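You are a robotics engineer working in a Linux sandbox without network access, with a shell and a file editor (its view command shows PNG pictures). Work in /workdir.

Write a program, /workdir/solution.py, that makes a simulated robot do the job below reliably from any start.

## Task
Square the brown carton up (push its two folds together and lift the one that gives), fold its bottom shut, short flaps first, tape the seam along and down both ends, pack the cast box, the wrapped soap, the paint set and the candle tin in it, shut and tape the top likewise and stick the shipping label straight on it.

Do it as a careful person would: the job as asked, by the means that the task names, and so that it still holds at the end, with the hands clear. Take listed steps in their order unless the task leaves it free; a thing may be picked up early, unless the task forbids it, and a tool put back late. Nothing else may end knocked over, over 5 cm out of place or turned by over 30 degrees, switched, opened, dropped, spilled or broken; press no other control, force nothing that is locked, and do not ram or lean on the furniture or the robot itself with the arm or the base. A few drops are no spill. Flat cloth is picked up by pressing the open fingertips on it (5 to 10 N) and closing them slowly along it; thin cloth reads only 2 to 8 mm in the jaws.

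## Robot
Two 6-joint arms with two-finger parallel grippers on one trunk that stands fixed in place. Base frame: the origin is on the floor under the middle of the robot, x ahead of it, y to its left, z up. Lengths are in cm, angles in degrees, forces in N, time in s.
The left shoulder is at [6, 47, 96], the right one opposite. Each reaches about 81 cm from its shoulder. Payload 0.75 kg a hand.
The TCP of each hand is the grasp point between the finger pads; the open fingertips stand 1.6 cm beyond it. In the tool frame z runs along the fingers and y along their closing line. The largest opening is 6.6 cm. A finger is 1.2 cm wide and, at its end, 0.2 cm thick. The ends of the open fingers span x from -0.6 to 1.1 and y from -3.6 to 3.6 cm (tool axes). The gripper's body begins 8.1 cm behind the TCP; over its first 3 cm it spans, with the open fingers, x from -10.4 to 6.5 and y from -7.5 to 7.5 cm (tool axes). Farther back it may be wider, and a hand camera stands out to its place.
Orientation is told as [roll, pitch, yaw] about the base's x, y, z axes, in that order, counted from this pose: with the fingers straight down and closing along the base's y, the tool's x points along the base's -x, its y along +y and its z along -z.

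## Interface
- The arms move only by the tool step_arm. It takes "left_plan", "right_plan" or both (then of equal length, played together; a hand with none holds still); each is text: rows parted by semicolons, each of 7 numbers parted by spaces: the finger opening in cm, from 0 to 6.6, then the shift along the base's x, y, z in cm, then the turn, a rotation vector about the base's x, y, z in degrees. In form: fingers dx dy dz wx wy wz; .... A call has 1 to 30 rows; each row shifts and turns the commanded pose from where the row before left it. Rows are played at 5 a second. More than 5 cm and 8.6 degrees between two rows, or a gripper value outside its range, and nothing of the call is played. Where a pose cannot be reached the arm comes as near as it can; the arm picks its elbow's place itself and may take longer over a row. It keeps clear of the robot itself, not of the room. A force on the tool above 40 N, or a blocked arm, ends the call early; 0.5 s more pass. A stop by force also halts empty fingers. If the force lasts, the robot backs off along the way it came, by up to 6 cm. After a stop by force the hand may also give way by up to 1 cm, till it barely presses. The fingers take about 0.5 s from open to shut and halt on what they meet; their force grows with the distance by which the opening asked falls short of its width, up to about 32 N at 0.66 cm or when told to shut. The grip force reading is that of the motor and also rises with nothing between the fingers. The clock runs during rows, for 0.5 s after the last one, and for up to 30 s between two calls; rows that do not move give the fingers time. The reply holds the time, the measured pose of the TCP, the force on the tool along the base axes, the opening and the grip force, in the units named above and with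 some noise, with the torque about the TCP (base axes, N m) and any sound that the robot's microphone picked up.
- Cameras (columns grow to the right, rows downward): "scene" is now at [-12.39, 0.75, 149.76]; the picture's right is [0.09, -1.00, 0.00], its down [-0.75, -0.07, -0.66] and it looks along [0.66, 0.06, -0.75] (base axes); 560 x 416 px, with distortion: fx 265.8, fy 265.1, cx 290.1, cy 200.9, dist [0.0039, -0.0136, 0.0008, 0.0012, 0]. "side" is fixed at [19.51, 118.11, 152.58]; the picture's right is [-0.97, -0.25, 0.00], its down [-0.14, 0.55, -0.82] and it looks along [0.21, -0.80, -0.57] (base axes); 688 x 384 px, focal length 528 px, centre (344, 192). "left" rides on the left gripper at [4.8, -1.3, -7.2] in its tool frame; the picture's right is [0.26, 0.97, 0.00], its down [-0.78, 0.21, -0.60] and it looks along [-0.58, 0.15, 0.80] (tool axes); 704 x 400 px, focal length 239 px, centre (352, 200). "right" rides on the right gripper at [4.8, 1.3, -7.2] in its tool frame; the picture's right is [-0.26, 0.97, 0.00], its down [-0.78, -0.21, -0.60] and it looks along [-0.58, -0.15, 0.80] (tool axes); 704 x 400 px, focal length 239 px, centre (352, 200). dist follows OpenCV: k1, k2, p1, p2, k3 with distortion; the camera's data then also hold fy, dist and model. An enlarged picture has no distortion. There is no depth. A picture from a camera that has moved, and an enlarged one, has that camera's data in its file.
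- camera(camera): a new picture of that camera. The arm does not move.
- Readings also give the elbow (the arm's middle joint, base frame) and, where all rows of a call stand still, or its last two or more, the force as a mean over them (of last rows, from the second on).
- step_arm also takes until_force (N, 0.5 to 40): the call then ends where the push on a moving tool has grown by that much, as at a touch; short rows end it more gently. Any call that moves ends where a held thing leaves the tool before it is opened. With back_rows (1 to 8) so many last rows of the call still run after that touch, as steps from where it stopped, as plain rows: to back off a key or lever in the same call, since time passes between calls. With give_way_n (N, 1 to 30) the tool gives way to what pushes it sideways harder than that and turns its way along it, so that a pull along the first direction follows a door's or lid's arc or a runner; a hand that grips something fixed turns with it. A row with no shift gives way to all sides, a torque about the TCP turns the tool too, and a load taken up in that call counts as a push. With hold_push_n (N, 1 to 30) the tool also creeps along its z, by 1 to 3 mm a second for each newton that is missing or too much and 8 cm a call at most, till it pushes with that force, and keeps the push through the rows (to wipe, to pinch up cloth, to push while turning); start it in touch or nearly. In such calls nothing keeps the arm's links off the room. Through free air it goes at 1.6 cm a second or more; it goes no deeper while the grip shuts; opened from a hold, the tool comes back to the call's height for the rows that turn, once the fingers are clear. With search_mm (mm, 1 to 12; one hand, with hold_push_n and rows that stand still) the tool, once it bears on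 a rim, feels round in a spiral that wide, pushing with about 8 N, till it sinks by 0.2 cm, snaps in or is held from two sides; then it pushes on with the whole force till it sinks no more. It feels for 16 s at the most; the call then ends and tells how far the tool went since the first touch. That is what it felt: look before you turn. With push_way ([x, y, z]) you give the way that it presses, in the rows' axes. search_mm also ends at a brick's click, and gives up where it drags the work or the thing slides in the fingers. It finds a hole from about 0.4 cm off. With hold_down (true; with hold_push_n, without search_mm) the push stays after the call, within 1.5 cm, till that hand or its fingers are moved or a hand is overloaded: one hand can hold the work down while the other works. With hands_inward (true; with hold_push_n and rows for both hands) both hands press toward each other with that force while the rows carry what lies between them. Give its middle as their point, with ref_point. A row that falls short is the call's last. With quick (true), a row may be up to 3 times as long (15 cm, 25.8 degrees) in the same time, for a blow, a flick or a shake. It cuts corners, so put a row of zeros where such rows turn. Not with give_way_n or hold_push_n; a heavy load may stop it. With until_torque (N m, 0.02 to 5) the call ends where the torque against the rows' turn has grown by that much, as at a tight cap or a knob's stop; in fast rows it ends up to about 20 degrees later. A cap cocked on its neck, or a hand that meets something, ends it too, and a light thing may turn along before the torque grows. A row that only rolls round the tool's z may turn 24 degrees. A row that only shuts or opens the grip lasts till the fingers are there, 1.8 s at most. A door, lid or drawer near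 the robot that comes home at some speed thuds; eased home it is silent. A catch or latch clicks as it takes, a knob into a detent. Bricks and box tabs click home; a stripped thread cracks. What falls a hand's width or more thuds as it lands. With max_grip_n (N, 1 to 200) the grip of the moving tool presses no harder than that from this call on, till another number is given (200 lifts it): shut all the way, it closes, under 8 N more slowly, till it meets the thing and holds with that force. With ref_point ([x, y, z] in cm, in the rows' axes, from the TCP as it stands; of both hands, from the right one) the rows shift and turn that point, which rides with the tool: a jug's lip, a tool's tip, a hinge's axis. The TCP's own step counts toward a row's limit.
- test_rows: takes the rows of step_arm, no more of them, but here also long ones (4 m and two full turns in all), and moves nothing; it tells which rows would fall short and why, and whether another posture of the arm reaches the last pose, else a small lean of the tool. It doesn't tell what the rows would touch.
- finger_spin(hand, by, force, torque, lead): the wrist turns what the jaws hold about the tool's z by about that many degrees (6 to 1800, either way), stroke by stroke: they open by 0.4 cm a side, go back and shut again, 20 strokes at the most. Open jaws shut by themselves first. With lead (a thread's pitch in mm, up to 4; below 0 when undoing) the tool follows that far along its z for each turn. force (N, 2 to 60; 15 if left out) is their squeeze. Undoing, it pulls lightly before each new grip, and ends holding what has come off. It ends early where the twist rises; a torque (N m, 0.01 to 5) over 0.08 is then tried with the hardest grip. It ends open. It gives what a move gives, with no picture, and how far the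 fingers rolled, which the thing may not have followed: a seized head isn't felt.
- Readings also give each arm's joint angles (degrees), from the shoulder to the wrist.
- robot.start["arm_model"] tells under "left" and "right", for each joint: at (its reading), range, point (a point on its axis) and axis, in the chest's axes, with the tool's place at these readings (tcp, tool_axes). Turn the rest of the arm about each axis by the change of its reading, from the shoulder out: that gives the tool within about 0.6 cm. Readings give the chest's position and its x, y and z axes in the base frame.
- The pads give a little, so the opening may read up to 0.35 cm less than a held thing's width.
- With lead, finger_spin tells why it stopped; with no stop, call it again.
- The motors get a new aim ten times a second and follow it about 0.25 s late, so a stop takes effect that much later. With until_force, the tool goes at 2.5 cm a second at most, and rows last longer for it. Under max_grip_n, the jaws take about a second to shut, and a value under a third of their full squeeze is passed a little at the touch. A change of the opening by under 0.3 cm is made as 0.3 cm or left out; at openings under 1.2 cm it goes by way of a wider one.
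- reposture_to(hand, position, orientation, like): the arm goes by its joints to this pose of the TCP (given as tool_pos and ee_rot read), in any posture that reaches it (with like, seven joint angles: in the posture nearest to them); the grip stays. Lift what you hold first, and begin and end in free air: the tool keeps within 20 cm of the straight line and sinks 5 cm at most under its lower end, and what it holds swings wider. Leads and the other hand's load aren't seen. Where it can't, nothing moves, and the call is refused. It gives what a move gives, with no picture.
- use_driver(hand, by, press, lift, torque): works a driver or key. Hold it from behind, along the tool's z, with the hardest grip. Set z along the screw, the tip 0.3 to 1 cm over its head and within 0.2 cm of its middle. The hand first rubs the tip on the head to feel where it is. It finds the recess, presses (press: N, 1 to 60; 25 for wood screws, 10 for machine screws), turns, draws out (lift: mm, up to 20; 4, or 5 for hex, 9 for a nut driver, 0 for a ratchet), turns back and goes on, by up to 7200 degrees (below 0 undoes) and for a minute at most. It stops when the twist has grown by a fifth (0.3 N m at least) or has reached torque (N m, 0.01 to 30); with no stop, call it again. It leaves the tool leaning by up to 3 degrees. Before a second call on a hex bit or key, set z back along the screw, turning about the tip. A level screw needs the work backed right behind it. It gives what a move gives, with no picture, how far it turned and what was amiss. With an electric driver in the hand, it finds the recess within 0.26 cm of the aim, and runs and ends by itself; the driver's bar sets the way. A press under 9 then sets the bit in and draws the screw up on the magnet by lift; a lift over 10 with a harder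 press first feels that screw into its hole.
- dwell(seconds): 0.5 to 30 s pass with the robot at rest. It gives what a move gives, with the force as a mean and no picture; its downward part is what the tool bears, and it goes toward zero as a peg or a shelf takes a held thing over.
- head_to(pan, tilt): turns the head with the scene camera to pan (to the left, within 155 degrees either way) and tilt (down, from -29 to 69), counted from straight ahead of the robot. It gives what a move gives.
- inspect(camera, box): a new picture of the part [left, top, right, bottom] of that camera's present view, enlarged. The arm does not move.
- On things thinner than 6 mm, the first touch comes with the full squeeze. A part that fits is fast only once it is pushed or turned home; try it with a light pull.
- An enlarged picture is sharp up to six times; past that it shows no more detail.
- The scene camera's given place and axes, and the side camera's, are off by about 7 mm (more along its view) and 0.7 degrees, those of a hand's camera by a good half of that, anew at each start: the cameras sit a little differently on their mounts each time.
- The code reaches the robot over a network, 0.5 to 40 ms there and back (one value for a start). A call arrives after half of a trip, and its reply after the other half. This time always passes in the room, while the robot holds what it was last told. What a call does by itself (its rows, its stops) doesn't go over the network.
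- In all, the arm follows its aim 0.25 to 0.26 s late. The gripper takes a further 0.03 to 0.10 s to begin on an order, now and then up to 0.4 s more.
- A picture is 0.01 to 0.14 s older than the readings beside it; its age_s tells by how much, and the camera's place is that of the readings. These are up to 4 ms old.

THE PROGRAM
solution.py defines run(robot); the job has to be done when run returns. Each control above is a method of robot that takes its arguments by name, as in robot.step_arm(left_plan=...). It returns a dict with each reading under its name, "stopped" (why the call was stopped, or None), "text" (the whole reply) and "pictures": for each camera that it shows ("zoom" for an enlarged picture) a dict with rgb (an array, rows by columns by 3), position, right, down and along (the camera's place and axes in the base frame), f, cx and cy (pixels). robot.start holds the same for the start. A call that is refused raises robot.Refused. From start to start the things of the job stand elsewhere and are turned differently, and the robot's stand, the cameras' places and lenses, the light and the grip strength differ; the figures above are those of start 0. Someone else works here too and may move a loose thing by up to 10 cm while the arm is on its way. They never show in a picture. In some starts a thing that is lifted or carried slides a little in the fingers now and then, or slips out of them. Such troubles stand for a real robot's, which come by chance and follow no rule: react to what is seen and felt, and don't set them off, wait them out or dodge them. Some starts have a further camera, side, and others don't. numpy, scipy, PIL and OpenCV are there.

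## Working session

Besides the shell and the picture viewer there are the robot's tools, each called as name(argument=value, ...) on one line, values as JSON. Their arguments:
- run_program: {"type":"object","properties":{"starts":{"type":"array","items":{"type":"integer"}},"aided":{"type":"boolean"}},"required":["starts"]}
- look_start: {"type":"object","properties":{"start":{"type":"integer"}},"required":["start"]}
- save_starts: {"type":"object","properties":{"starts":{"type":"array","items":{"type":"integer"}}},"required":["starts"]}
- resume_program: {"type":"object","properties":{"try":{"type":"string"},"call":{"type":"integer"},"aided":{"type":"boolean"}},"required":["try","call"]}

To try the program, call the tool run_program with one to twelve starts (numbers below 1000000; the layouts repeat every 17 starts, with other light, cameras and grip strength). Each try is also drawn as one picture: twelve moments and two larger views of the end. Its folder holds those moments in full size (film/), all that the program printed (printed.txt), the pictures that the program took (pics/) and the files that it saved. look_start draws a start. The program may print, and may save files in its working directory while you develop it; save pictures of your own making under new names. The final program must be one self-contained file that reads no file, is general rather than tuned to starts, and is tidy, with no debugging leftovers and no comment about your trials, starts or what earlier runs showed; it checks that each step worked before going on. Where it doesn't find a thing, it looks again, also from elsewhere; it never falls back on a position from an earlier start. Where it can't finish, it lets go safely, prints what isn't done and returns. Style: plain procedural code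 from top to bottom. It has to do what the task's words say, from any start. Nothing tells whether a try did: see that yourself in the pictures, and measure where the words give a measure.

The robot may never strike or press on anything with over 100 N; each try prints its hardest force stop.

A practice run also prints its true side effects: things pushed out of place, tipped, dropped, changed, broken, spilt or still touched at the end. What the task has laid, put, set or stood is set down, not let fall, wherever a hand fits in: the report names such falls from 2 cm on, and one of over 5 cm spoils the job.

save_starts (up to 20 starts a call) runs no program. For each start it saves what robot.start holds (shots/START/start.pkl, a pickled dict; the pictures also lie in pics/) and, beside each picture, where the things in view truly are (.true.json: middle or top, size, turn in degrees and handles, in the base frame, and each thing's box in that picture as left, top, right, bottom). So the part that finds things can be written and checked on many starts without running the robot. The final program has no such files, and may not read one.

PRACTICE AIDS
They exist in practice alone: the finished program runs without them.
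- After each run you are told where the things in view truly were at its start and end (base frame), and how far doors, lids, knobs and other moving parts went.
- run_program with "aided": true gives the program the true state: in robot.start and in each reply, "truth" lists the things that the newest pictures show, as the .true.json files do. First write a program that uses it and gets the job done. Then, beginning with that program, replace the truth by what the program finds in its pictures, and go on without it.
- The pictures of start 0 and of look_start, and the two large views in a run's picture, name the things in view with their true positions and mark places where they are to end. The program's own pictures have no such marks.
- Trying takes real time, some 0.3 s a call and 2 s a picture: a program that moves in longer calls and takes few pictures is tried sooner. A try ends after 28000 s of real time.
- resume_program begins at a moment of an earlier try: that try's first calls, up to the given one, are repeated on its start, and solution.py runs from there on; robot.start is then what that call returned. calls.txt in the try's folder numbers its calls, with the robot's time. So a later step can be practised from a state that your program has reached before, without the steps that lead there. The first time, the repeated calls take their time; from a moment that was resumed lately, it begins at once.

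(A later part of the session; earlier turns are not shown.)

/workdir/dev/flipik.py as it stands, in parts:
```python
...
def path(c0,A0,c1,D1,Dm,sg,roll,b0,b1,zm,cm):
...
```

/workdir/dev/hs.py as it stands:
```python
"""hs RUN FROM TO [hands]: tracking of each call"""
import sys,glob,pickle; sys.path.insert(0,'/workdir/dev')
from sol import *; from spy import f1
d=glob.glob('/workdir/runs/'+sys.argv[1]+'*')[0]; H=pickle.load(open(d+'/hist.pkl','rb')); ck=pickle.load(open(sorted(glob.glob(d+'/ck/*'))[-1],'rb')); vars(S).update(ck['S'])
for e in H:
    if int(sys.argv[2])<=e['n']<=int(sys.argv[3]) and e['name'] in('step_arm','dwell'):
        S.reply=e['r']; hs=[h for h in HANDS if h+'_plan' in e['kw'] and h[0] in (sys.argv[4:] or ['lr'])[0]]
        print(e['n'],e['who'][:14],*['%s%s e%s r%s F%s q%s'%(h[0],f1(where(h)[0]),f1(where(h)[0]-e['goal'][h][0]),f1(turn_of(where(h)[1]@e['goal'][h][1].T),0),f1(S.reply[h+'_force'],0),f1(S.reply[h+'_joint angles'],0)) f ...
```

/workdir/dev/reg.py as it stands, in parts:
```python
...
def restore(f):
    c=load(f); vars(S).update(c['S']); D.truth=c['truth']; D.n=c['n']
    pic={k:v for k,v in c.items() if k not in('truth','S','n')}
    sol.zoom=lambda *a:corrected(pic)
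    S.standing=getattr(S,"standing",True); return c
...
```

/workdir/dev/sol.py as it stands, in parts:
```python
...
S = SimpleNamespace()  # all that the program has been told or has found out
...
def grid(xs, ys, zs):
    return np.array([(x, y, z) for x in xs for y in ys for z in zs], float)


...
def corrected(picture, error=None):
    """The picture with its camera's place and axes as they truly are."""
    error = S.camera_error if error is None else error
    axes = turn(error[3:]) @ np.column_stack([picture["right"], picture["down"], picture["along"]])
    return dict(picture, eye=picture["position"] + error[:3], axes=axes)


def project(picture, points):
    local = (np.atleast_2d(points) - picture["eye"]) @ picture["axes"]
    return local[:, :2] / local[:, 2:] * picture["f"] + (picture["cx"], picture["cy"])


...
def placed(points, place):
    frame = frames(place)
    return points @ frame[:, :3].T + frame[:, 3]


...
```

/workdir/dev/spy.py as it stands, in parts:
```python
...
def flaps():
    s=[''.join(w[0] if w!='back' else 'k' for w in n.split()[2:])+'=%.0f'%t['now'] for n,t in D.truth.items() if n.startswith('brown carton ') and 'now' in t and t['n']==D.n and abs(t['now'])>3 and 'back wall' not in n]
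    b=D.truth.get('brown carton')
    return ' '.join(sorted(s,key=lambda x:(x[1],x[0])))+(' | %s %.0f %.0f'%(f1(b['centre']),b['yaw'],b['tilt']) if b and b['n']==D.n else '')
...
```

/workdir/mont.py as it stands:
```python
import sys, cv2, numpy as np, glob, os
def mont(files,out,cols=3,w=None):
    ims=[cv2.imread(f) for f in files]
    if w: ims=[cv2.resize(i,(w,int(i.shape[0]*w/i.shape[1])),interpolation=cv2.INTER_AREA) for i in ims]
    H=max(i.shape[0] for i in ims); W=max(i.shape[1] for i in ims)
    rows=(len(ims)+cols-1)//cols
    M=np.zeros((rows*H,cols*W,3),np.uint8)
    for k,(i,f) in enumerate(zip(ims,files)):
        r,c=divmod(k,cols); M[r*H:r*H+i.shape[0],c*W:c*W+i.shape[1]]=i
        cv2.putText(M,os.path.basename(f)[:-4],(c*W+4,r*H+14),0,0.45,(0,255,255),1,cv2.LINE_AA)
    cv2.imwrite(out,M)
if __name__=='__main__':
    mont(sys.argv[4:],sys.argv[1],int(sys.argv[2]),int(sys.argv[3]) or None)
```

```bash
cd /workdir; for a in "237 253 262" "237 326 333" "237 375 384" "237 698 702" "232 138 147" "232 244 251" "226 149 158" "228 129 138" "221 159 168" "236 204 213"; do set -- $a; echo "-- $a"; python3 dev/hs.py 085_start$1 $2 $3 r | grep -v "follow\|arrive<\|tape_seam<sh" | cut -c1-135; done
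```

```text
-- 237 253 262
255 stroke<start_s r(40.4,-5.1,111.6) e(-0.3,-0.1,1.2) r(1,-1,-0) F(6,6,4) q(49,4,0,85,6,40,-16) fbf=91 kbf=90 lbf=100 rbf=99 lw=90 | (
256 lift<tape_seam fbf=91 kbf=90 lbf=100 rbf=99 lw=90 | (33.7,-12.8,86.4) -20 90
260 stroke<tape_se r(32.8,-2.0,111.7) e(-0.2,-0.1,1.3) r(0,-1,-0) F(5,6,2) q(61,-0,0,91,-7,36,-4) fbf=91 kbf=90 lbf=99 rbf=98 lw=90 rw=
262 stroke<tape_se r(26.0,0.4,111.7) e(-0.4,-0.0,1.6) r(1,-2,-0) F(2,5,0) q(73,-2,0,95,-25,34,17) fbf=91 kbf=90 lbf=99 rbf=98 lw=90 rw=
-- 237 326 333
328 stroke<start_s r(41.1,-5.5,111.5) e(-0.2,-0.2,1.2) r(1,-1,0) F(6,5,2) q(46,6,0,83,13,42,-25) fbf=91 kbf=91 lbf=98 rbf=98 lw=90 rw=9
331 stroke<tape_se r(32.5,-2.4,111.7) e(-0.3,-0.2,1.2) r(1,-1,-0) F(4,6,1) q(60,-2,0,94,-2,33,-8) fbf=91 kbf=91 lbf=98 rbf=98 lw=90 rw=
333 stroke<tape_se r(25.9,-0.1,111.6) e(-0.4,-0.1,1.2) r(1,-1,-0) F(2,5,-3) q(72,-4,0,98,-22,30,16) fbf=91 kbf=91 lbf=98 rbf=98 lw=90 r
-- 237 375 384
377 stroke<start_s r(40.6,-5.7,111.5) e(-0.3,-0.3,1.4) r(1,-1,0) F(8,6,3) q(46,4,0,86,18,40,-29) fbf=90 kbf=91 lbf=98 rbf=98 lw=90 rw=9
380 stroke<tape_se r(32.7,-3.6,111.5) e(-0.4,-0.2,1.3) r(1,-1,0) F(5,6,1) q(58,-3,0,95,1,34,-11) fbf=90 kbf=91 lbf=98 rbf=98 lw=90 rw=9
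382 stroke<tape_se r(25.8,-1.7,111.4) e(-0.5,-0.3,1.2) r(1,-1,0) F(2,6,-2) q(70,-6,0,99,-14,34,7) fbf=90 kbf=91 lbf=98 rbf=98 lw=90 rw=
383 stroke<end_str r(13.9,1.6,110.9) e(-0.8,-0.1,1.6) r(1,-1,2) F(1,0,-1) q(101,1,0,100,-70,53,46) fbf=90 kbf=91 lbf=98 rbf=98 lw=90 rw
384 stroke<end_str r(5.7,3.5,102.3) e(-0.6,-0.5,1.3) r(-0,-0,3) F(2,-5,-3) q(116,22,0,102,-95,74,55) fbf=90 kbf=91 lbf=98 rbf=98 lw=90 
-- 237 698 702
700 stroke<tape_se r(30.2,0.3,104.2) e(-0.2,-0.1,1.2) r(-0,-2,-0) F(3,6,-1) q(64,3,0,103,-3,19,-8) fbf=90 kbf=90 lbf=90 ftf=90 ktf=90 l
702 stroke<tape_se r(23.6,3.6,104.1) e(-0.1,-0.1,1.7) r(1,-2,1) F(2,5,2) q(74,4,0,101,-18,22,7) kbf=90 lbf=90 ftf=90 ktf=90 ltf=100 rtf
-- 232 138 147
140 stroke<start_s r(39.1,-3.8,111.2) e(-0.2,-0.2,1.2) r(1,-1,0) F(6,7,3) q(50,6,0,83,9,46,-19) fbf=91 kbf=90 lbf=101 rbf=98 lw=89 | (3
141 lift<tape_seam fbf=91 kbf=90 lbf=101 rbf=98 lw=89 | (30.8,-11.0,86.4) -23 90
145 stroke<tape_se r(31.6,-0.5,111.3) e(-0.3,0.0,1.1) r(1,-1,0) F(4,8,1) q(64,2,0,88,-9,41,0) fbf=91 kbf=90 lbf=100 rbf=98 lw=89 rw=89 
147 stroke<tape_se r(25.1,2.1,111.4) e(-0.3,-0.1,1.9) r(1,-2,1) F(-1,-7,-3) q(76,1,0,91,-28,41,22) fbf=91 kbf=90 lbf=100 rbf=98 lw=89 r
-- 232 244 251
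246 stroke<start_s r(39.7,-4.1,111.4) e(-0.2,-0.1,1.1) r(1,-1,-0) F(7,7,3) q(48,7,0,80,13,49,-29) fbf=90 kbf=91 lbf=98 rbf=97 lw=89 rw=
249 stroke<tape_se r(32.1,-1.1,111.5) e(-0.2,-0.1,1.2) r(0,-1,0) F(5,7,3) q(61,2,0,86,-1,45,-14) fbf=90 kbf=91 lbf=98 rbf=97 lw=89 rw=8
251 stroke<tape_se r(25.3,1.5,111.5) e(-0.3,-0.1,1.3) r(1,-1,-0) F(0,-1,-6) q(73,2,0,87,-14,46,4) fbf=90 kbf=91 lbf=98 rbf=97 lw=89 rw=
-- 226 149 158
151 stroke<start_s r(39.2,-3.8,111.5) e(-0.2,-0.1,1.5) r(1,-1,0) F(6,6,4) q(51,4,0,86,5,40,-14) fbf=91 kbf=90 lbf=102 rbf=99 lw=87 | (3
152 lift<tape_seam fbf=91 kbf=90 lbf=102 rbf=99 lw=87 | (30.7,-11.4,86.4) -21 90
156 stroke<tape_se r(31.8,-0.7,111.6) e(-0.2,0.0,1.4) r(1,-2,-0) F(4,6,2) q(64,1,0,91,-14,38,8) fbf=91 kbf=90 lbf=101 rbf=99 lw=87 rw=8
158 stroke<tape_se r(25.0,1.8,111.6) e(-0.3,-0.0,1.7) r(1,-2,0) F(-1,-6,-3) q(76,0,0,92,-30,41,25) fbf=91 kbf=90 lbf=101 rbf=99 lw=87 r
-- 228 129 138
131 stroke<start_s r(39.2,-3.3,111.7) e(-0.3,-0.3,1.5) r(1,-1,0) F(6,5,4) q(48,4,0,87,16,40,-22) fbf=91 kbf=90 lbf=102 rbf=100 lw=90 | 
132 lift<tape_seam fbf=91 kbf=90 lbf=102 rbf=100 lw=90 | (31.3,-11.3,86.4) -21 90
136 stroke<tape_se r(31.6,-0.3,111.7) e(-0.3,-0.2,1.4) r(1,-1,0) F(4,6,1) q(62,0,0,92,-6,36,3) fbf=91 kbf=90 lbf=100 rbf=99 lw=90 rw=90
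138 stroke<tape_se r(25.0,2.1,111.8) e(-0.4,-0.3,2.0) r(1,-2,1) F(-1,-7,-2) q(74,-0,0,94,-26,38,24) fbf=91 kbf=90 lbf=100 rbf=99 lw=90 
-- 221 159 168
161 stroke<start_s r(51.5,-4.0,111.7) e(-0.4,-0.2,1.5) r(1,-1,-0) F(8,6,4) q(42,21,0,63,6,43,-14) fbf=88 kbf=88 lbf=98 rbf=99 lw=87 | (
162 lift<tape_seam fbf=88 kbf=88 lbf=98 rbf=99 lw=87 rw=87 | (42.8,-10.7,86.4) -30 90
166 stroke<tape_se r(44.7,-0.2,111.8) e(-0.3,-0.1,1.6) r(1,-1,0) F(6,6,3) q(52,15,0,72,-6,38,-3) fbf=88 kbf=88 lbf=98 rbf=99 lw=87 rw=8
168 stroke<tape_se r(38.4,3.1,111.9) e(-0.5,-0.3,2.3) r(1,-2,0) F(5,6,4) q(63,13,0,77,-24,36,15) fbf=88 kbf=88 lbf=98 rbf=99 lw=87 rw=8
-- 236 204 213
206 stroke<start_s r(39.4,-9.6,111.6) e(-0.3,-0.1,1.4) r(1,-1,-0) F(7,4,2) q(39,-1,0,92,32,48,-43) fbf=91 kbf=90 lbf=107 rbf=106 lw=90 
207 lift<tape_seam fbf=91 kbf=90 lbf=107 rbf=106 lw=90 | (32.5,-17.9,86.4) -15 90
211 stroke<tape_se r(31.6,-7.4,111.6) e(-0.3,-0.0,1.5) r(1,-1,0) F(5,4,4) q(52,-10,0,102,19,39,-28) fbf=91 kbf=90 lbf=105 rbf=104 lw=90
213 stroke<tape_se r(24.4,-5.6,111.4) e(-0.6,-0.0,1.4) r(1,-1,-0) F(3,5,-1) q(66,-14,0,107,1,36,-5) fbf=91 kbf=90 lbf=105 rbf=104 lw=90
```

```bash
cd /workdir; for s in 221 223 226 228 232 236 237; do echo "-- $s"; grep -h ",-2.4,\|(10.6,-3.6,71)" runs/085_start$s/log.txt | cut -c1-120; done
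```

```text
-- 221
155 (-9.5,-2.4,3) true (-13.0,-0.1,-4.1) -est (-1.7,-0.1,-0.2) dR (-8,-6,4) T0.63 C (0.1,-0.2,0.6) r
175 (10.6,-3.6,71) true (12.4,1.8,-4.6) -est (0.6,2.8,-0.4) dR (8,-21,-2) T-0.75 C (-0.1,-0.3,-0.8) r
374 (-9.5,-2.4,3) true (-12.4,-0.2,-3.1) -est (-1.5,-0.1,0.0) dR (-7,-7,4) T0.89 C (0.7,-0.2,-0.6) rsr
393 (10.6,-3.6,71) true (12.9,1.0,-4.2) -est (0.2,1.4,-0.4) dR (-2,-14,-4) T-0.79 C (0.9,-0.0,0.0) rr
-- 223
165 (-9.5,-2.4,3) true (-13.1,0.6,-3.8) -est (-1.0,0.7,-0.6) dR (-8,-7,4) T0.78 C (-0.4,-0.2,0.0) r
185 (10.6,-3.6,71) true (12.5,0.3,-4.7) -est (0.8,2.8,-0.8) dR (7,-19,-3) T-0.69 C (-0.0,-0.9,3.7) srr
218 (-9.5,-2.4,3) true (-12.9,0.6,-3.6) -est (-1.4,0.7,-0.5) dR (-5,-8,3) T0.49 C (-0.4,-0.1,-0.1) 
229 (-8.8,-2.4,5.1) true (-13.0,-0.0,-3.6) -est (-0.4,-0.2,-0.3) dR (-5,-11,4) T0.95 C (-1.4,0.4,-1.1) r
246 (10.6,-3.6,71) true (12.3,-0.9,-4.6) -est (0.4,1.0,-0.9) dR (-0,-20,-4) T-0.66 C (0.4,-0.8,3.1) rr
415 (-9.5,-2.4,3) true (-12.6,1.1,-3.5) -est (-1.0,0.9,-0.5) dR (-10,-7,4) T0.87 C (0.3,-0.2,-1.3) rsr
434 (10.6,-3.6,71) true (12.9,-0.2,-2.3) -est (0.1,1.6,0.0) dR (-0,-15,-4) T-0.26 C (0.3,-0.2,-0.1) r
467 (-9.5,-2.4,3) true (-12.4,0.3,-3.6) -est (-1.2,0.3,-0.4) dR (-6,-9,4) T0.93 C (0.3,-0.2,-0.5) rsr
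482 (10.6,-3.6,71) true (12.8,-0.8,-2.7) -est (-0.0,1.0,-0.3) dR (-2,-16,-4) T-0.15 C (0.9,-0.4,0.8) r
515 (-9.5,-2.4,3) true (-12.8,1.4,-3.9) -est (-1.5,1.2,-0.9) dR (-3,-10,4) T0.69 C (0.2,-0.2,-0.2) rsr
532 (10.6,-3.6,71) true (12.7,-0.1,-3.0) -est (0.3,1.6,-1.0) dR (-1,-27,-4) T-0.18 C (0.4,-0.2,-0.2) r
-- 226
145 (-9.5,-2.4,3) true (-13.0,0.1,-3.1) -est (0.2,0.4,-0.1) dR (-9,-4,5) T1.27 C (-0.8,-0.1,0.4) r
165 (10.6,-3.6,71) true (12.5,0.9,-5.4) -est (1.7,2.9,-1.7) dR (9,-17,-3) T-0.59 C (-0.7,-0.6,2.7) r
332 (-9.5,-2.4,3) true (-12.4,0.2,-3.1) -est (-0.9,0.5,-0.3) dR (-8,-7,4) T0.78 C (0.1,-0.3,-0.1) rsr
352 (10.6,-3.6,71) true (12.8,-0.6,-2.1) -est (0.4,1.5,0.4) dR (1,-16,-3) T-0.43 C (-0.0,-0.3,0.4) rr
385 (-9.5,-2.4,3) true (-12.3,0.3,-3.4) -est (-1.3,0.3,-0.4) dR (-7,-3,5) T0.61 C (0.0,-0.3,-0.1) r
395 (-8.8,-2.4,5.1) true (-12.5,-0.6,-3.1) -est (-1.2,-0.7,-0.1) dR (-6,-3,7) T1.21 C (0.0,-0.3,-0.1) rsr
410 (10.6,-3.6,71) true (13.0,-0.4,-2.5) -est (1.1,1.8,-1.3) dR (-4,-18,-4) T0.16 C (-0.0,-0.2,0.2) r
444 (-9.5,-2.4,3) true (-12.4,0.4,-3.2) -est (-0.7,0.7,-0.2) dR (-9,-7,4) T1.02 C (0.0,-0.3,0.0) rsr
459 (10.6,-3.6,71) true (12.8,-0.7,-2.2) -est (0.2,0.9,0.9) dR (-3,-13,-3) T-0.52 C (0.9,-0.4,1.2) rr
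-- 228
125 (-9.5,-2.4,3) true (-12.7,0.1,-2.5) -est (-0.7,0.7,0.1) dR (-7,-7,4) T0.91 C (-0.2,-0.1,-1.0) r
145 (10.6,-3.6,71) true (12.5,0.0,-5.4) -est (0.9,1.2,-1.3) dR (-2,-11,-4) T-0.76 C (-0.2,-0.4,-0.8) r
-- 232
134 (-9.5,-2.4,3) true (-12.4,0.2,-3.2) -est (-0.6,0.2,0.2) dR (-7,-2,6) T0.70 C (0.0,0.0,0.0) r
154 (10.6,-3.6,71) true (12.4,0.5,-5.2) -est (1.4,1.5,-1.1) dR (-2,-10,-4) T-0.77 C (-0.5,0.0,-0.4) r
188 (-9.5,-2.4,3) true (-12.8,-0.3,-3.1) -est (-1.0,0.1,0.2) dR (-5,-2,7) T0.70 C (-0.5,0.1,-0.5) r
205 (10.6,-3.6,71) true (12.6,0.5,-4.8) -est (1.2,1.3,-0.9) dR (-0,-5,-2) T-0.65 C (0.1,-0.2,0.5) r
240 (-9.5,-2.4,3) true (-12.8,-0.4,-2.9) -est (-0.9,0.1,0.2) dR (-0,-2,6) T0.76 C (-0.5,-0.0,-0.7) r
256 (10.6,-3.6,71) true (12.4,-0.4,-4.7) -est (0.9,0.7,-0.7) dR (0,-4,-2) T-0.70 C (0.2,-0.3,1.3) rr
461 (-9.5,-2.4,3) true (-12.4,-0.2,-3.0) -est (-1.2,0.2,-0.0) dR (-3,-2,6) T0.69 C (0.1,-0.2,-0.4) rsr
481 (10.6,-3.6,71) true (12.8,-0.2,-3.1) -est (1.1,1.3,-1.0) dR (-0,-8,-3) T-0.04 C (-0.0,-0.1,-0.1) r
515 (-9.5,-2.4,3) true (-12.5,-0.1,-3.6) -est (-1.2,0.0,-0.2) dR (-2,-1,6) T0.68 C (-0.0,-0.1,-0.3) rrsr
531 (10.6,-3.6,71) true (12.8,-0.1,-3.0) -est (1.1,1.3,-0.8) dR (0,-7,-2) T-0.10 C (0.0,-0.2,-0.1) sr
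565 (-9.5,-2.4,3) true (-12.5,-0.2,-3.2) -est (-1.0,-0.1,0.1) dR (-1,-0,6) T0.84 C (-0.1,-0.1,-0.1) rsr
581 (10.6,-3.6,71) true (12.7,-0.6,-3.0) -est (0.9,1.0,-0.6) dR (1,-6,-2) T-0.18 C (-0.0,-0.1,0.1) r
-- 236
200 (-9.5,-2.4,3) true (-12.7,0.1,-3.1) -est (-0.5,0.3,-0.1) dR (-7,-4,6) T1.07 C (-0.3,0.0,-0.1) r
220 (10.6,-3.6,71) true (12.4,-0.2,-4.3) -est (0.5,1.6,-0.7) dR (-2,-9,-5) T-0.66 C (0.5,-0.4,1.8) rr
428 (-9.5,-2.4,3) true (-12.7,0.0,-3.5) -est (-1.1,-0.4,-0.5) dR (-8,-4,5) T1.02 C (0.0,0.0,-0.1) rsr
447 (10.6,-3.6,71) true (12.6,1.0,-2.0) -est (0.8,3.2,-0.5) dR (-5,-13,-2) T0.30 C (0.3,-0.1,0.8) rr
-- 237
238 (-9.5,-2.4,3) true (-13.5,0.1,-3.1) -est (-2.2,-0.1,0.0) dR (-6,-3,6) T0.61 C (0.0,0.0,0.0) 
249 (-8.8,-2.4,5.1) true (-13.5,-0.1,-2.9) -est (-2.5,-0.3,0.2) dR (-5,-3,7) T0.83 C (0.0,0.0,0.0) r
269 (10.6,-3.6,71) true (12.8,2.5,-6.3) -est (1.2,3.2,-2.5) dR (11,-21,-8) T-0.55 C (0.6,-0.4,-0.1) 
273 (10.6,-3.6,71) true (12.5,-2.2,-3.2) -est (-0.6,-0.1,0.5) dR (11,-22,-7) T-0.75 C (1.4,-0.8,1.9) 
278 (10.6,-3.6,71) true (12.6,-0.4,-4.1) -est (-0.6,0.1,0.1) dR (11,-22,-8) T-0.74 C (1.4,-0.8,1.9) r
311 (-9.5,-2.4,3) true (-12.8,0.1,-3.2) -est (-2.4,0.1,0.0) dR (-7,-3,6) T0.59 C (0.8,-0.2,-0.1) 
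322 (-8.8,-2.4,5.1) true (-12.7,-0.6,-3.1) -est (-1.9,-0.3,-0.0) dR (-5,-3,6) T0.73 C (-0.0,0.0,-1.1) r
338 (10.6,-3.6,71) true (12.9,1.9,-4.3) -est (0.6,4.1,-0.5) dR (9,-23,-7) T-0.52 C (1.2,-1.1,3.8) r
371 (-9.5,-2.4,3) true (-12.8,0.7,-3.0) -est (-1.9,0.5,0.1) dR (-10,-4,5) T0.87 C (0.7,-0.3,-0.2) r
387 (10.6,-3.6,71) true (12.7,1.2,-3.7) -est (-0.0,2.9,-0.1) dR (10,-17,-4) T-0.55 C (1.8,-0.6,3.2) rr
566 (-9.5,-2.4,3) true (-12.5,-0.2,-3.3) -est (-2.4,0.0,-0.1) dR (-8,-3,6) T0.82 C (1.1,-0.3,-0.8) rsr
587 (10.6,-3.6,71) true (12.7,-0.3,-2.9) -est (-0.3,1.3,-0.6) dR (1,-13,-4) T0.12 C (1.0,-0.3,-0.3) r
621 (-9.5,-2.4,3) true (-12.5,0.0,-3.6) -est (-2.7,0.3,-0.4) dR (-8,-4,5) T0.50 C (0.9,-0.3,0.5) 
631 (-8.8,-2.4,5.1) true (-12.4,-0.8,-2.8) -est (-2.5,-0.8,0.1) dR (-8,-4,8) T0.92 C (1.1,-0.3,-0.5) rsr
647 (10.6,-3.6,71) true (12.6,-2.1,-3.3) -est (-0.1,-0.4,-1.0) dR (7,-23,-1) T-0.12 C (0.9,-0.3,0.8) 
653 (10.6,-3.6,71) true (12.6,-1.4,-2.9) -est (-0.6,1.2,-0.4) dR (5,-25,2) T0.21 C (0.9,-0.3,0.8) 
658 (10.6,-3.6,71) true (12.5,0.4,-2.6) -est (-0.3,1.1,-0.2) dR (8,-22,-2) T-0.19 C (1.0,-0.3,0.8) r
692 (-9.5,-2.4,3) true (-12.5,0.1,-3.1) -est (-2.3,0.2,-0.1) dR (-8,-4,6) T0.66 C (0.9,-0.3,0.3) rsr
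707 (10.6,-3.6,71) true (12.6,0.2,-3.2) -est (-0.2,1.9,-0.8) dR (7,-15,-4) T-0.25 C (0.9,-0.3,0.6) r
```

```bash
cd /workdir; cat dev/reg.py; sed -n 1,60p dev/src/40_see.py; cat dev/src/20_camera.py
```

```text
"""offline regression of the vision on saved pictures"""
import sys,glob,pickle,types; sys.path.insert(0,'/workdir/dev')
import sol; from sol import *; import spy; from spy import load,D
np.set_printoptions(precision=1,suppress=True,linewidth=190)
G=vars(sol); G.update(D=D,log=lambda *a:None); exec(open('/workdir/dev/extra.py').read(),G)
def restore(f):
    c=load(f); vars(S).update(c['S']); D.truth=c['truth']; D.n=c['n']
    pic={k:v for k,v in c.items() if k not in('truth','S','n')}
    sol.zoom=lambda *a:corrected(pic)
    S.standing=getattr(S,"standing",True); return c
true_carton=G['true_carton']; true_error=G['true_error']
# ---------------------------------------------------------------- finding things
COLOURS = {  # logarithms of red to green, blue to green and brightness, each against those of the table top
    "table": [(0, 0, 0), (-0.02, -0.05, -0.4), (-0.03, -0.08, -0.8)],
    "white": [(0.09, 0.15, 0.3), (0.05, 0.13, 0.05), (0.11, 0.04, -0.3)],
    "pink": [(0.13, 0.22, 0.05), (0.27, 0.2, 0.1), (0.43, 0.17, -0.4)],
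    "yellow": [(0.12, -0.39, 0.2), (0.06, -0.25, 0.05), (0.23, -0.69, -0.6)],
    "green": [(-0.27, -0.24, -0.5), (-0.2, -0.15, -0.1)],
    "brown": [(0.34, -0.17, 0), (0.16, -0.15, 0), (0.33, -0.24, -0.6), (0.35, -0.25, -1.2)],
    "orange": [(0.43, -0.48, -0.6), (0.38, -0.45, -0.1), (0.65, -0.4, -0.5)],
    "red": [(0.85, 0, -0.9), (1.05, 0, -0.7), (0.7, 0.05, -0.5)],
    "dark": [(0.08, 0.08, -1.0), (0.07, 0.17, -0.7), (0.12, 0.1, -1.6), (0.22, -0.15, -2.0)]}
MISTAKEN = {"pink": "white", "yellow": "brown orange", "orange": "yellow", "brown": "orange"}  # in glare, shade or print


def cuboid(length, width, bottom, top, u=0, v=0):
    return grid((u - length / 2, u + length / 2), (v - width / 2, v + width / 2), (bottom, top))


def drum(radius, bottom, top, u=0, v=0):
    return np.array([(u + radius * np.cos(a), v + radius * np.sin(a), z)
                     for a in np.arange(24) * np.pi / 12 for z in (bottom, top)])


GOODS = {"wrapped soap": (7.8, 5.2, 2.6), "paint set": (9.2, 3.4, 3.2), "cast box": (8.4, 5.4, 3.0),
         "candle tin": (5.4, 5.4, 3.7)}
SHAPES = {  # a shape is a list of convex parts, each with its colour
    name: [(colour, cuboid(*GOODS[name][:2], z, TABLE + GOODS[name][2])) for z in (TABLE, TABLE + GOODS[name][2])]
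    for name, colour in (("wrapped soap", "pink"), ("paint set", "yellow"), ("cast box", "white"))}
SHAPES["candle tin"] = [("white", drum(2.25, 77.7, 77.7)), ("green", drum(2.7, TABLE, 77.7))]
SHAPES["feeder"] = [("white", cuboid(11.4, 7.6, 81.5, 81.5, u=-2.6)), ("dark", cuboid(11.6, 11.8, TABLE, 81.4))]
GUN_PARTS = [("red", drum(3.7, 2.6, 2.6, 3.8, 0.75)), ("orange", drum(5.45, -2.5, 2.4, 3.8, 0.75)),
             ("red", cuboid(13, 2.1, -1.6, 1.6, -8.8, -1.72))]  # hub, roll and handle; x runs toward the roller, z along it
SHAPES["tape gun"] = [(colour, corners + (TABLE + 2.9) * UP) for colour, corners in GUN_PARTS]
FOOTPRINTS = {name: [(0, 0, *size)] for name, size in GOODS.items()}  # u, v, length, width, height
FOOTPRINTS["feeder"] = [(0, 0, 12, 11.8, 7.5), (-6, 0, 4.6, 7.6, 7.5)]
FOOTPRINTS["tape gun"] = [(3.8, 0.75, 10.4, 10.4, 5.8), (-8.8, -1.72, 13, 2.4, 4.6), (11.5, -3.5, 7.6, 5.6, 5.6)]
CUBE = cuboid(6, 6, -3, 3)
DOUBTED, IGNORED = (0.4, 0.5), (0.4, 0.1)  # the value and the weight that hidden points have in a fit


def named(point, radius):
    """An enlarged picture with its colours named."""
    picture = zoom(np.array(point, float), radius)
    image = np.log(cv2.GaussianBlur(picture["rgb"].astype(np.float32), (0, 0), 1) + 8)
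    tones = np.dstack([image[..., 0] - image[..., 1], image[..., 2] - image[..., 1], image[..., 1]])
    greenish = tones[(tones[..., 1] < -0.08) & (tones[..., 2] > 4.4)]
    if len(greenish) > 1000:
        greenish = greenish[greenish[:, 0] < np.percentile(greenish[:, 0], 10) + 0.05]
        if np.median(greenish[:, 0]) < 0.03:
            S.table_tone = np.median(greenish, axis=0)
    names, samples = zip(*[(i, tone) for i, kind in enumerate(COLOURS.values()) for tone in kind])
    weights = np.float32([1, 1, 0.22])
    gaps = [((tones - np.float32(S.table_tone + tone)) * weights) ** 2 @ ONES for tone in samples]
    picture["colours"] = np.array(names, np.uint8)[np.argmin(gaps, axis=0)]
    picture["bare"] = cv2.morphologyEx(np.uint8(picture["colours"] == 0) & (tones[..., 2] > S.table_tone[2] - 0.6),
                                       cv2.MORPH_OPEN, np.ones((5, 5)))
    picture["slopes"] = slopes(picture)
    return picture


# ---------------------------------------------------------------- the head camera
def corrected(picture, error=None):
    """The picture with its camera's place and axes as they truly are."""
    error = S.camera_error if error is None else error
    axes = turn(error[3:]) @ np.column_stack([picture["right"], picture["down"], picture["along"]])
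    return dict(picture, eye=picture["position"] + error[:3], axes=axes)


def project(picture, points):
    local = (np.atleast_2d(points) - picture["eye"]) @ picture["axes"]
    return local[:, :2] / local[:, 2:] * picture["f"] + (picture["cx"], picture["cy"])


def on_level(picture, pixels, z):
    flat = (np.atleast_2d(pixels) - (picture["cx"], picture["cy"])) / picture["f"]
    rays = np.column_stack([flat, np.ones(len(flat))]) @ picture["axes"].T
    return picture["eye"] + rays * ((z - picture["eye"][2]) / rays[:, 2:])


def zoom(point, radius):
    """An enlarged picture that shows radius cm above and below a point."""
    view = corrected(S.view)
    rows, columns = S.view_size
    u, v = project(view, point)[0]
    high = min(view["f"] * radius / ((point - view["eye"]) @ view["axes"][:, 2]), rows / 2 - 1)
    wide = high * columns / rows
    u, v = np.clip(u, wide, columns - wide), np.clip(v, high, rows - high)
    box = [int(u - wide), int(v - high), int(u + wide), int(v + high)]
    return corrected(ask("inspect", camera="scene", box=box)["pictures"]["zoom"])


def aim_head(pan, tilt):
    ask("head_to", pan=pan, tilt=tilt)
    picture = ask("camera", camera="scene")["pictures"]["scene"]
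    S.view_size = picture["rgb"].shape[:2]
    S.view = {name: value for name, value in picture.items() if name != "rgb"}


def begin(robot):
    S.robot, S.heard, S.places, S.taken, S.busy = robot, "", {}, set(), set()
    S.flaps = dict(hinge=BOTTOM_UP, short=0, left=0, right=0)
    S.reply = {name: value for name, value in robot.start.items() if name != "pictures"}
    S.zero, S.lag = ({h: np.zeros(6) for h in HANDS} for _ in range(2))
    S.goal, S.aim, S.taken_from, S.doubts, S.standing = {}, {}, {}, [], False
    S.slip, S.gun_rest = np.zeros(6), np.zeros(3)
    S.width, S.load = {h: OPEN for h in HANDS}, {h: [] for h in HANDS}
    S.camera_error, S.table_tone = np.zeros(6), np.array([-0.08, -0.18, 5.25])
    S.blocks = dict(ROOM, unknown=((40, 0, 0), 200, 200, TABLE + 8), behind=((83, 0, 0), 20, 100, 125.0))
    for h in HANDS:
        anchor(h)
    aim_head(0, 42)
```

```bash
cd /workdir; cat > /tmp/w1.py <<'E'
import sys; sys.path.insert(0,'/workdir/dev')
from reg import *
tiles=[]
for f in sorted(glob.glob('runs/%s*/my/*tape_seen-shut*.png'%sys.argv[1])):
    c=restore(f); p=corrected({k:v for k,v in c.items() if k not in('truth','S','n')}); top=S.flaps['hinge']+.55
    vs=np.linspace(-8,8,160); zs=top+np.linspace(0.6,-10.4,110)
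    P=np.array([(11.25,v,z) for z in zs for v in vs]); uv=project(p,placed(P,S.carton)).astype(np.float32).reshape(110,160,2)
    t=cv2.remap(c['rgb'],uv[...,0],uv[...,1],cv2.INTER_LINEAR)
    image=np.log(cv2.GaussianBlur(c['rgb'].astype(np.float32),(0,0),1.5)+4); out=[]
    for d in (1.5,2.5,3.5,4.5):
        def m(v0,v1):
            q=project(p,placed(grid((11.3,),np.linspace(v0,v1,12),(top-d,)),S.carton)).astype(np.float32)
            return np.median(cv2.remap(image,q[None,:,0],q[None,:,1],cv2.INTER_LINEAR)[0],axis=0)
        out.append(np.abs(m(-1.7,1.7)-(m(-4.6,-3.2)+m(3.2,4.6))/2).max())
    print(f[14:17],f[21:24],'top' if top<85 else 'bot',np.round(out,2).tolist())
    t=np.clip(t*(120/np.median(t[20:60,:,0])),0,255).astype(np.uint8)[:,:,::-1].copy(); t=cv2.resize(t,None,fx=1.5,fy=1.5)
    cv2.putText(t,f[14:17]+' '+f[21:24],(2,160),0,0.45,(0,255,255),1); tiles.append(t)
while len(tiles)%6: tiles.append(0*tiles[0])
cv2.imwrite('v/a.png',np.vstack([np.hstack(tiles[i:i+6]) for i in range(0,len(tiles),6)]))
E
python3 /tmp/w1.py 085
```

```text
221 188 bot [1.0399999618530273, 0.7099999785423279, 0.6399999856948853, 0.550000011920929]
221 406 top [1.0199999809265137, 0.9800000190734863, 0.9700000286102295, 0.949999988079071]
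223 198 bot [0.029999999329447746, 0.3100000023841858, 0.38999998569488525, 0.3100000023841858]
223 259 bot [0.7400000095367432, 0.5799999833106995, 0.550000011920929, 0.38999998569488525]
223 447 top [0.10000000149011612, 0.1599999964237213, 0.20999999344348907, 0.33000001311302185]
223 495 top [0.10999999940395355, 0.14000000059604645, 0.1599999964237213, 0.23999999463558197]
223 545 top [0.10999999940395355, 0.12999999523162842, 0.17000000178813934, 0.20999999344348907]
226 178 bot [0.699999988079071, 0.46000000834465027, 0.3700000047683716, 0.28999999165534973]
226 365 top [0.11999999731779099, 0.17000000178813934, 0.23999999463558197, 0.3199999928474426]
226 423 top [0.10999999940395355, 0.1599999964237213, 0.23000000417232513, 0.33000001311302185]
226 472 top [0.12999999523162842, 0.18000000715255737, 0.1899999976158142, 0.20999999344348907]
228 158 bot [0.550000011920929, 0.4300000071525574, 0.3700000047683716, 0.30000001192092896]
232 167 bot [0.28999999165534973, 0.1599999964237213, 0.11999999731779099, 0.11999999731779099]
232 218 bot [0.27000001072883606, 0.18000000715255737, 0.11999999731779099, 0.10999999940395355]
232 269 bot [0.36000001430511475, 0.23000000417232513, 0.10999999940395355, 0.10000000149011612]
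232 494 top [0.12999999523162842, 0.1899999976158142, 0.25, 0.27000001072883606]
232 544 top [0.11999999731779099, 0.18000000715255737, 0.23999999463558197, 0.2800000011920929]
232 594 top [0.12999999523162842, 0.18000000715255737, 0.25, 0.27000001072883606]
236 233 bot [0.75, 0.6299999952316284, 0.5299999713897705, 0.46000000834465027]
236 460 top [0.1599999964237213, 0.10999999940395355, 0.15000000596046448, 0.18000000715255737]
237 291 bot [0.49000000953674316, 0.3700000047683716, 0.27000001072883606, 0.20000000298023224]
237 351 bot [0.6399999856948853, 0.5199999809265137, 0.4000000059604645, 0.33000001311302185]
237 400 bot [0.6100000143051147, 0.47999998927116394, 0.36000001430511475, 0.30000001192092896]
237 600 top [0.10000000149011612, 0.12999999523162842, 0.17000000178813934, 0.20000000298023224]
237 671 top [0.09000000357627869, 0.10999999940395355, 0.17000000178813934, 0.20999999344348907]
237 720 top [0.09000000357627869, 0.11999999731779099, 0.1599999964237213, 0.1899999976158142]
```

View /workdir/v/a.png

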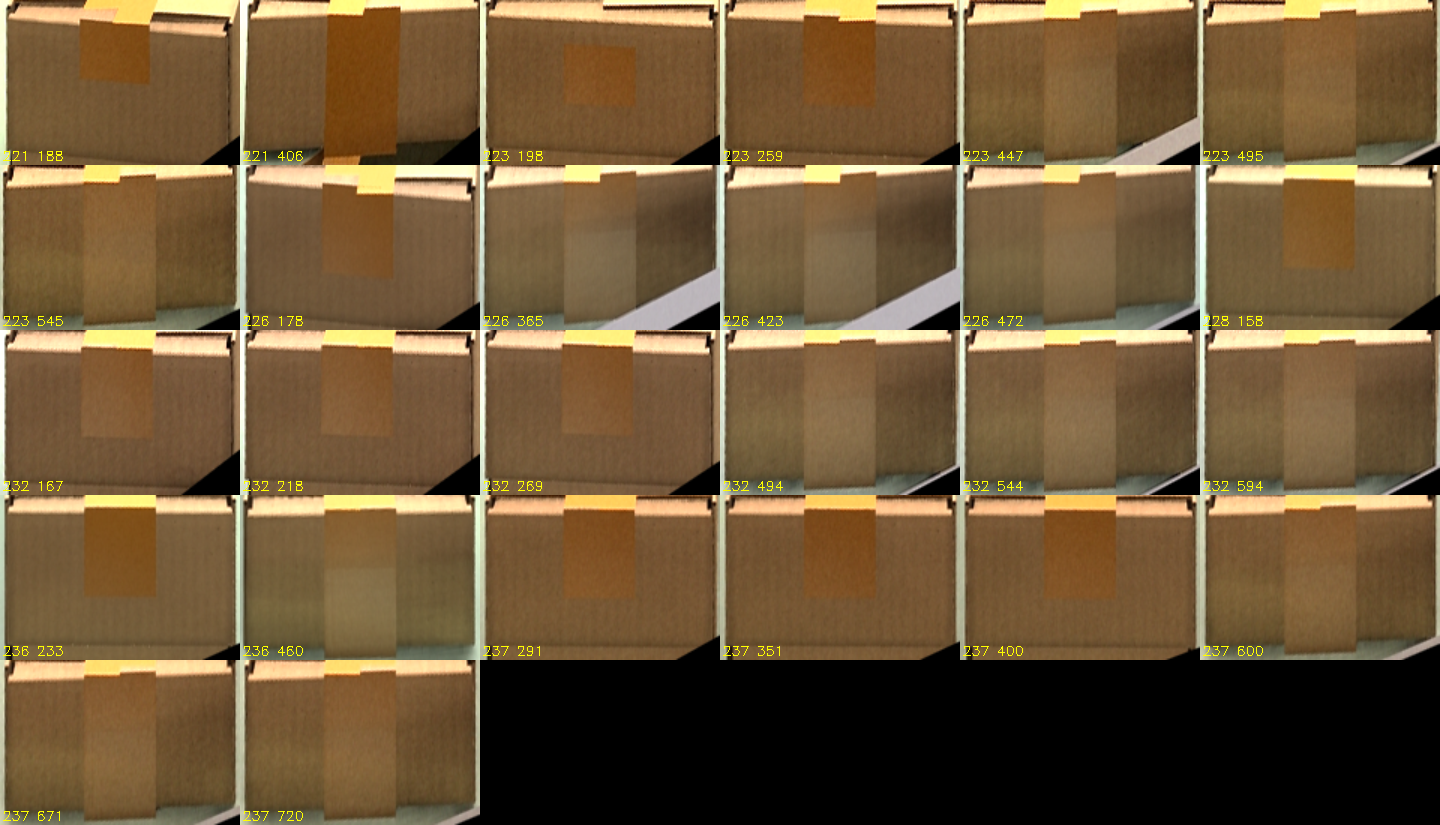

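```bash
cd /workdir; ls runs/085_start226/my | grep png | sed -n 22,200p | tr '\n' ' ' | sed 's/_z_named-//g; s/.png//g' | cut -c1-1800; ls runs/085_start226/pics | wc -l; ls runs/085_start226/pics | tail -5; ls runs/085_start226/film
```

```text
042view 050view 059view 066view 071view 086view 095view 097view 098view 100view 108view 109view 111view 123view 130view 133view 139see_gun 142see_gun 148see_gun 154view 155see_gun 157see_gun 163see_gun 174view 176view 177view 178_z_tape_seen-shut_and_tape 180_r_far_wall_shot-shut_and_tape 183view 194view 195view 196_z_tape_seen-turn_over 199view 211view 212view 214view 221view 228view 229view 231view 237view 238view 240view 246view 252view 253view 255view 262view 268view 269view 271view 277view 283view 284view 285_z_pack-drive 288view 295view 296view 298view 310view 318view 321view 327see_gun 330see_gun 335see_gun 341view 342see_gun 344see_gun 350see_gun 361view 363view 364view 365_z_tape_seen-shut_and_tape 367_r_far_wall_shot-shut_and_tape 370view 374view 380see_gun 383see_gun 388see_gun 393see_gun 398see_gun 401view 402see_gun 404see_gun 408see_gun 419view 421view 422view 423_z_tape_seen-shut_and_tape 425_r_far_wall_shot-shut_and_tape 428view 432view 438see_gun 441see_gun 447see_gun 450view 451see_gun 453see_gun 457see_gun 468view 470view 471view 472_z_tape_seen-shut_and_tape 474_r_far_wall_shot-shut_and_tape 477view 479view 486view 490view 504view 505view 506view 507view 509view 510view 
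278
630_zoom.png
632_zoom.json
632_zoom.png
633_zoom.json
633_zoom.png
00_0s.png
01_34s.png
02_84s.png
03_126s.png
04_187s.png
05_265s.png
06_380s.png
07_535s.png
08_737s.png
09_869s.png
10_1023s.png
11_1147s.png
```

```bash
cd /workdir; R=runs/085_start226/my; python3 mont.py v/a.png 3 520 $R/321*.png $R/350*.png $R/163*.png $R/330*.png $R/028*.png $R/344*.png
```

```text
(no output)
```

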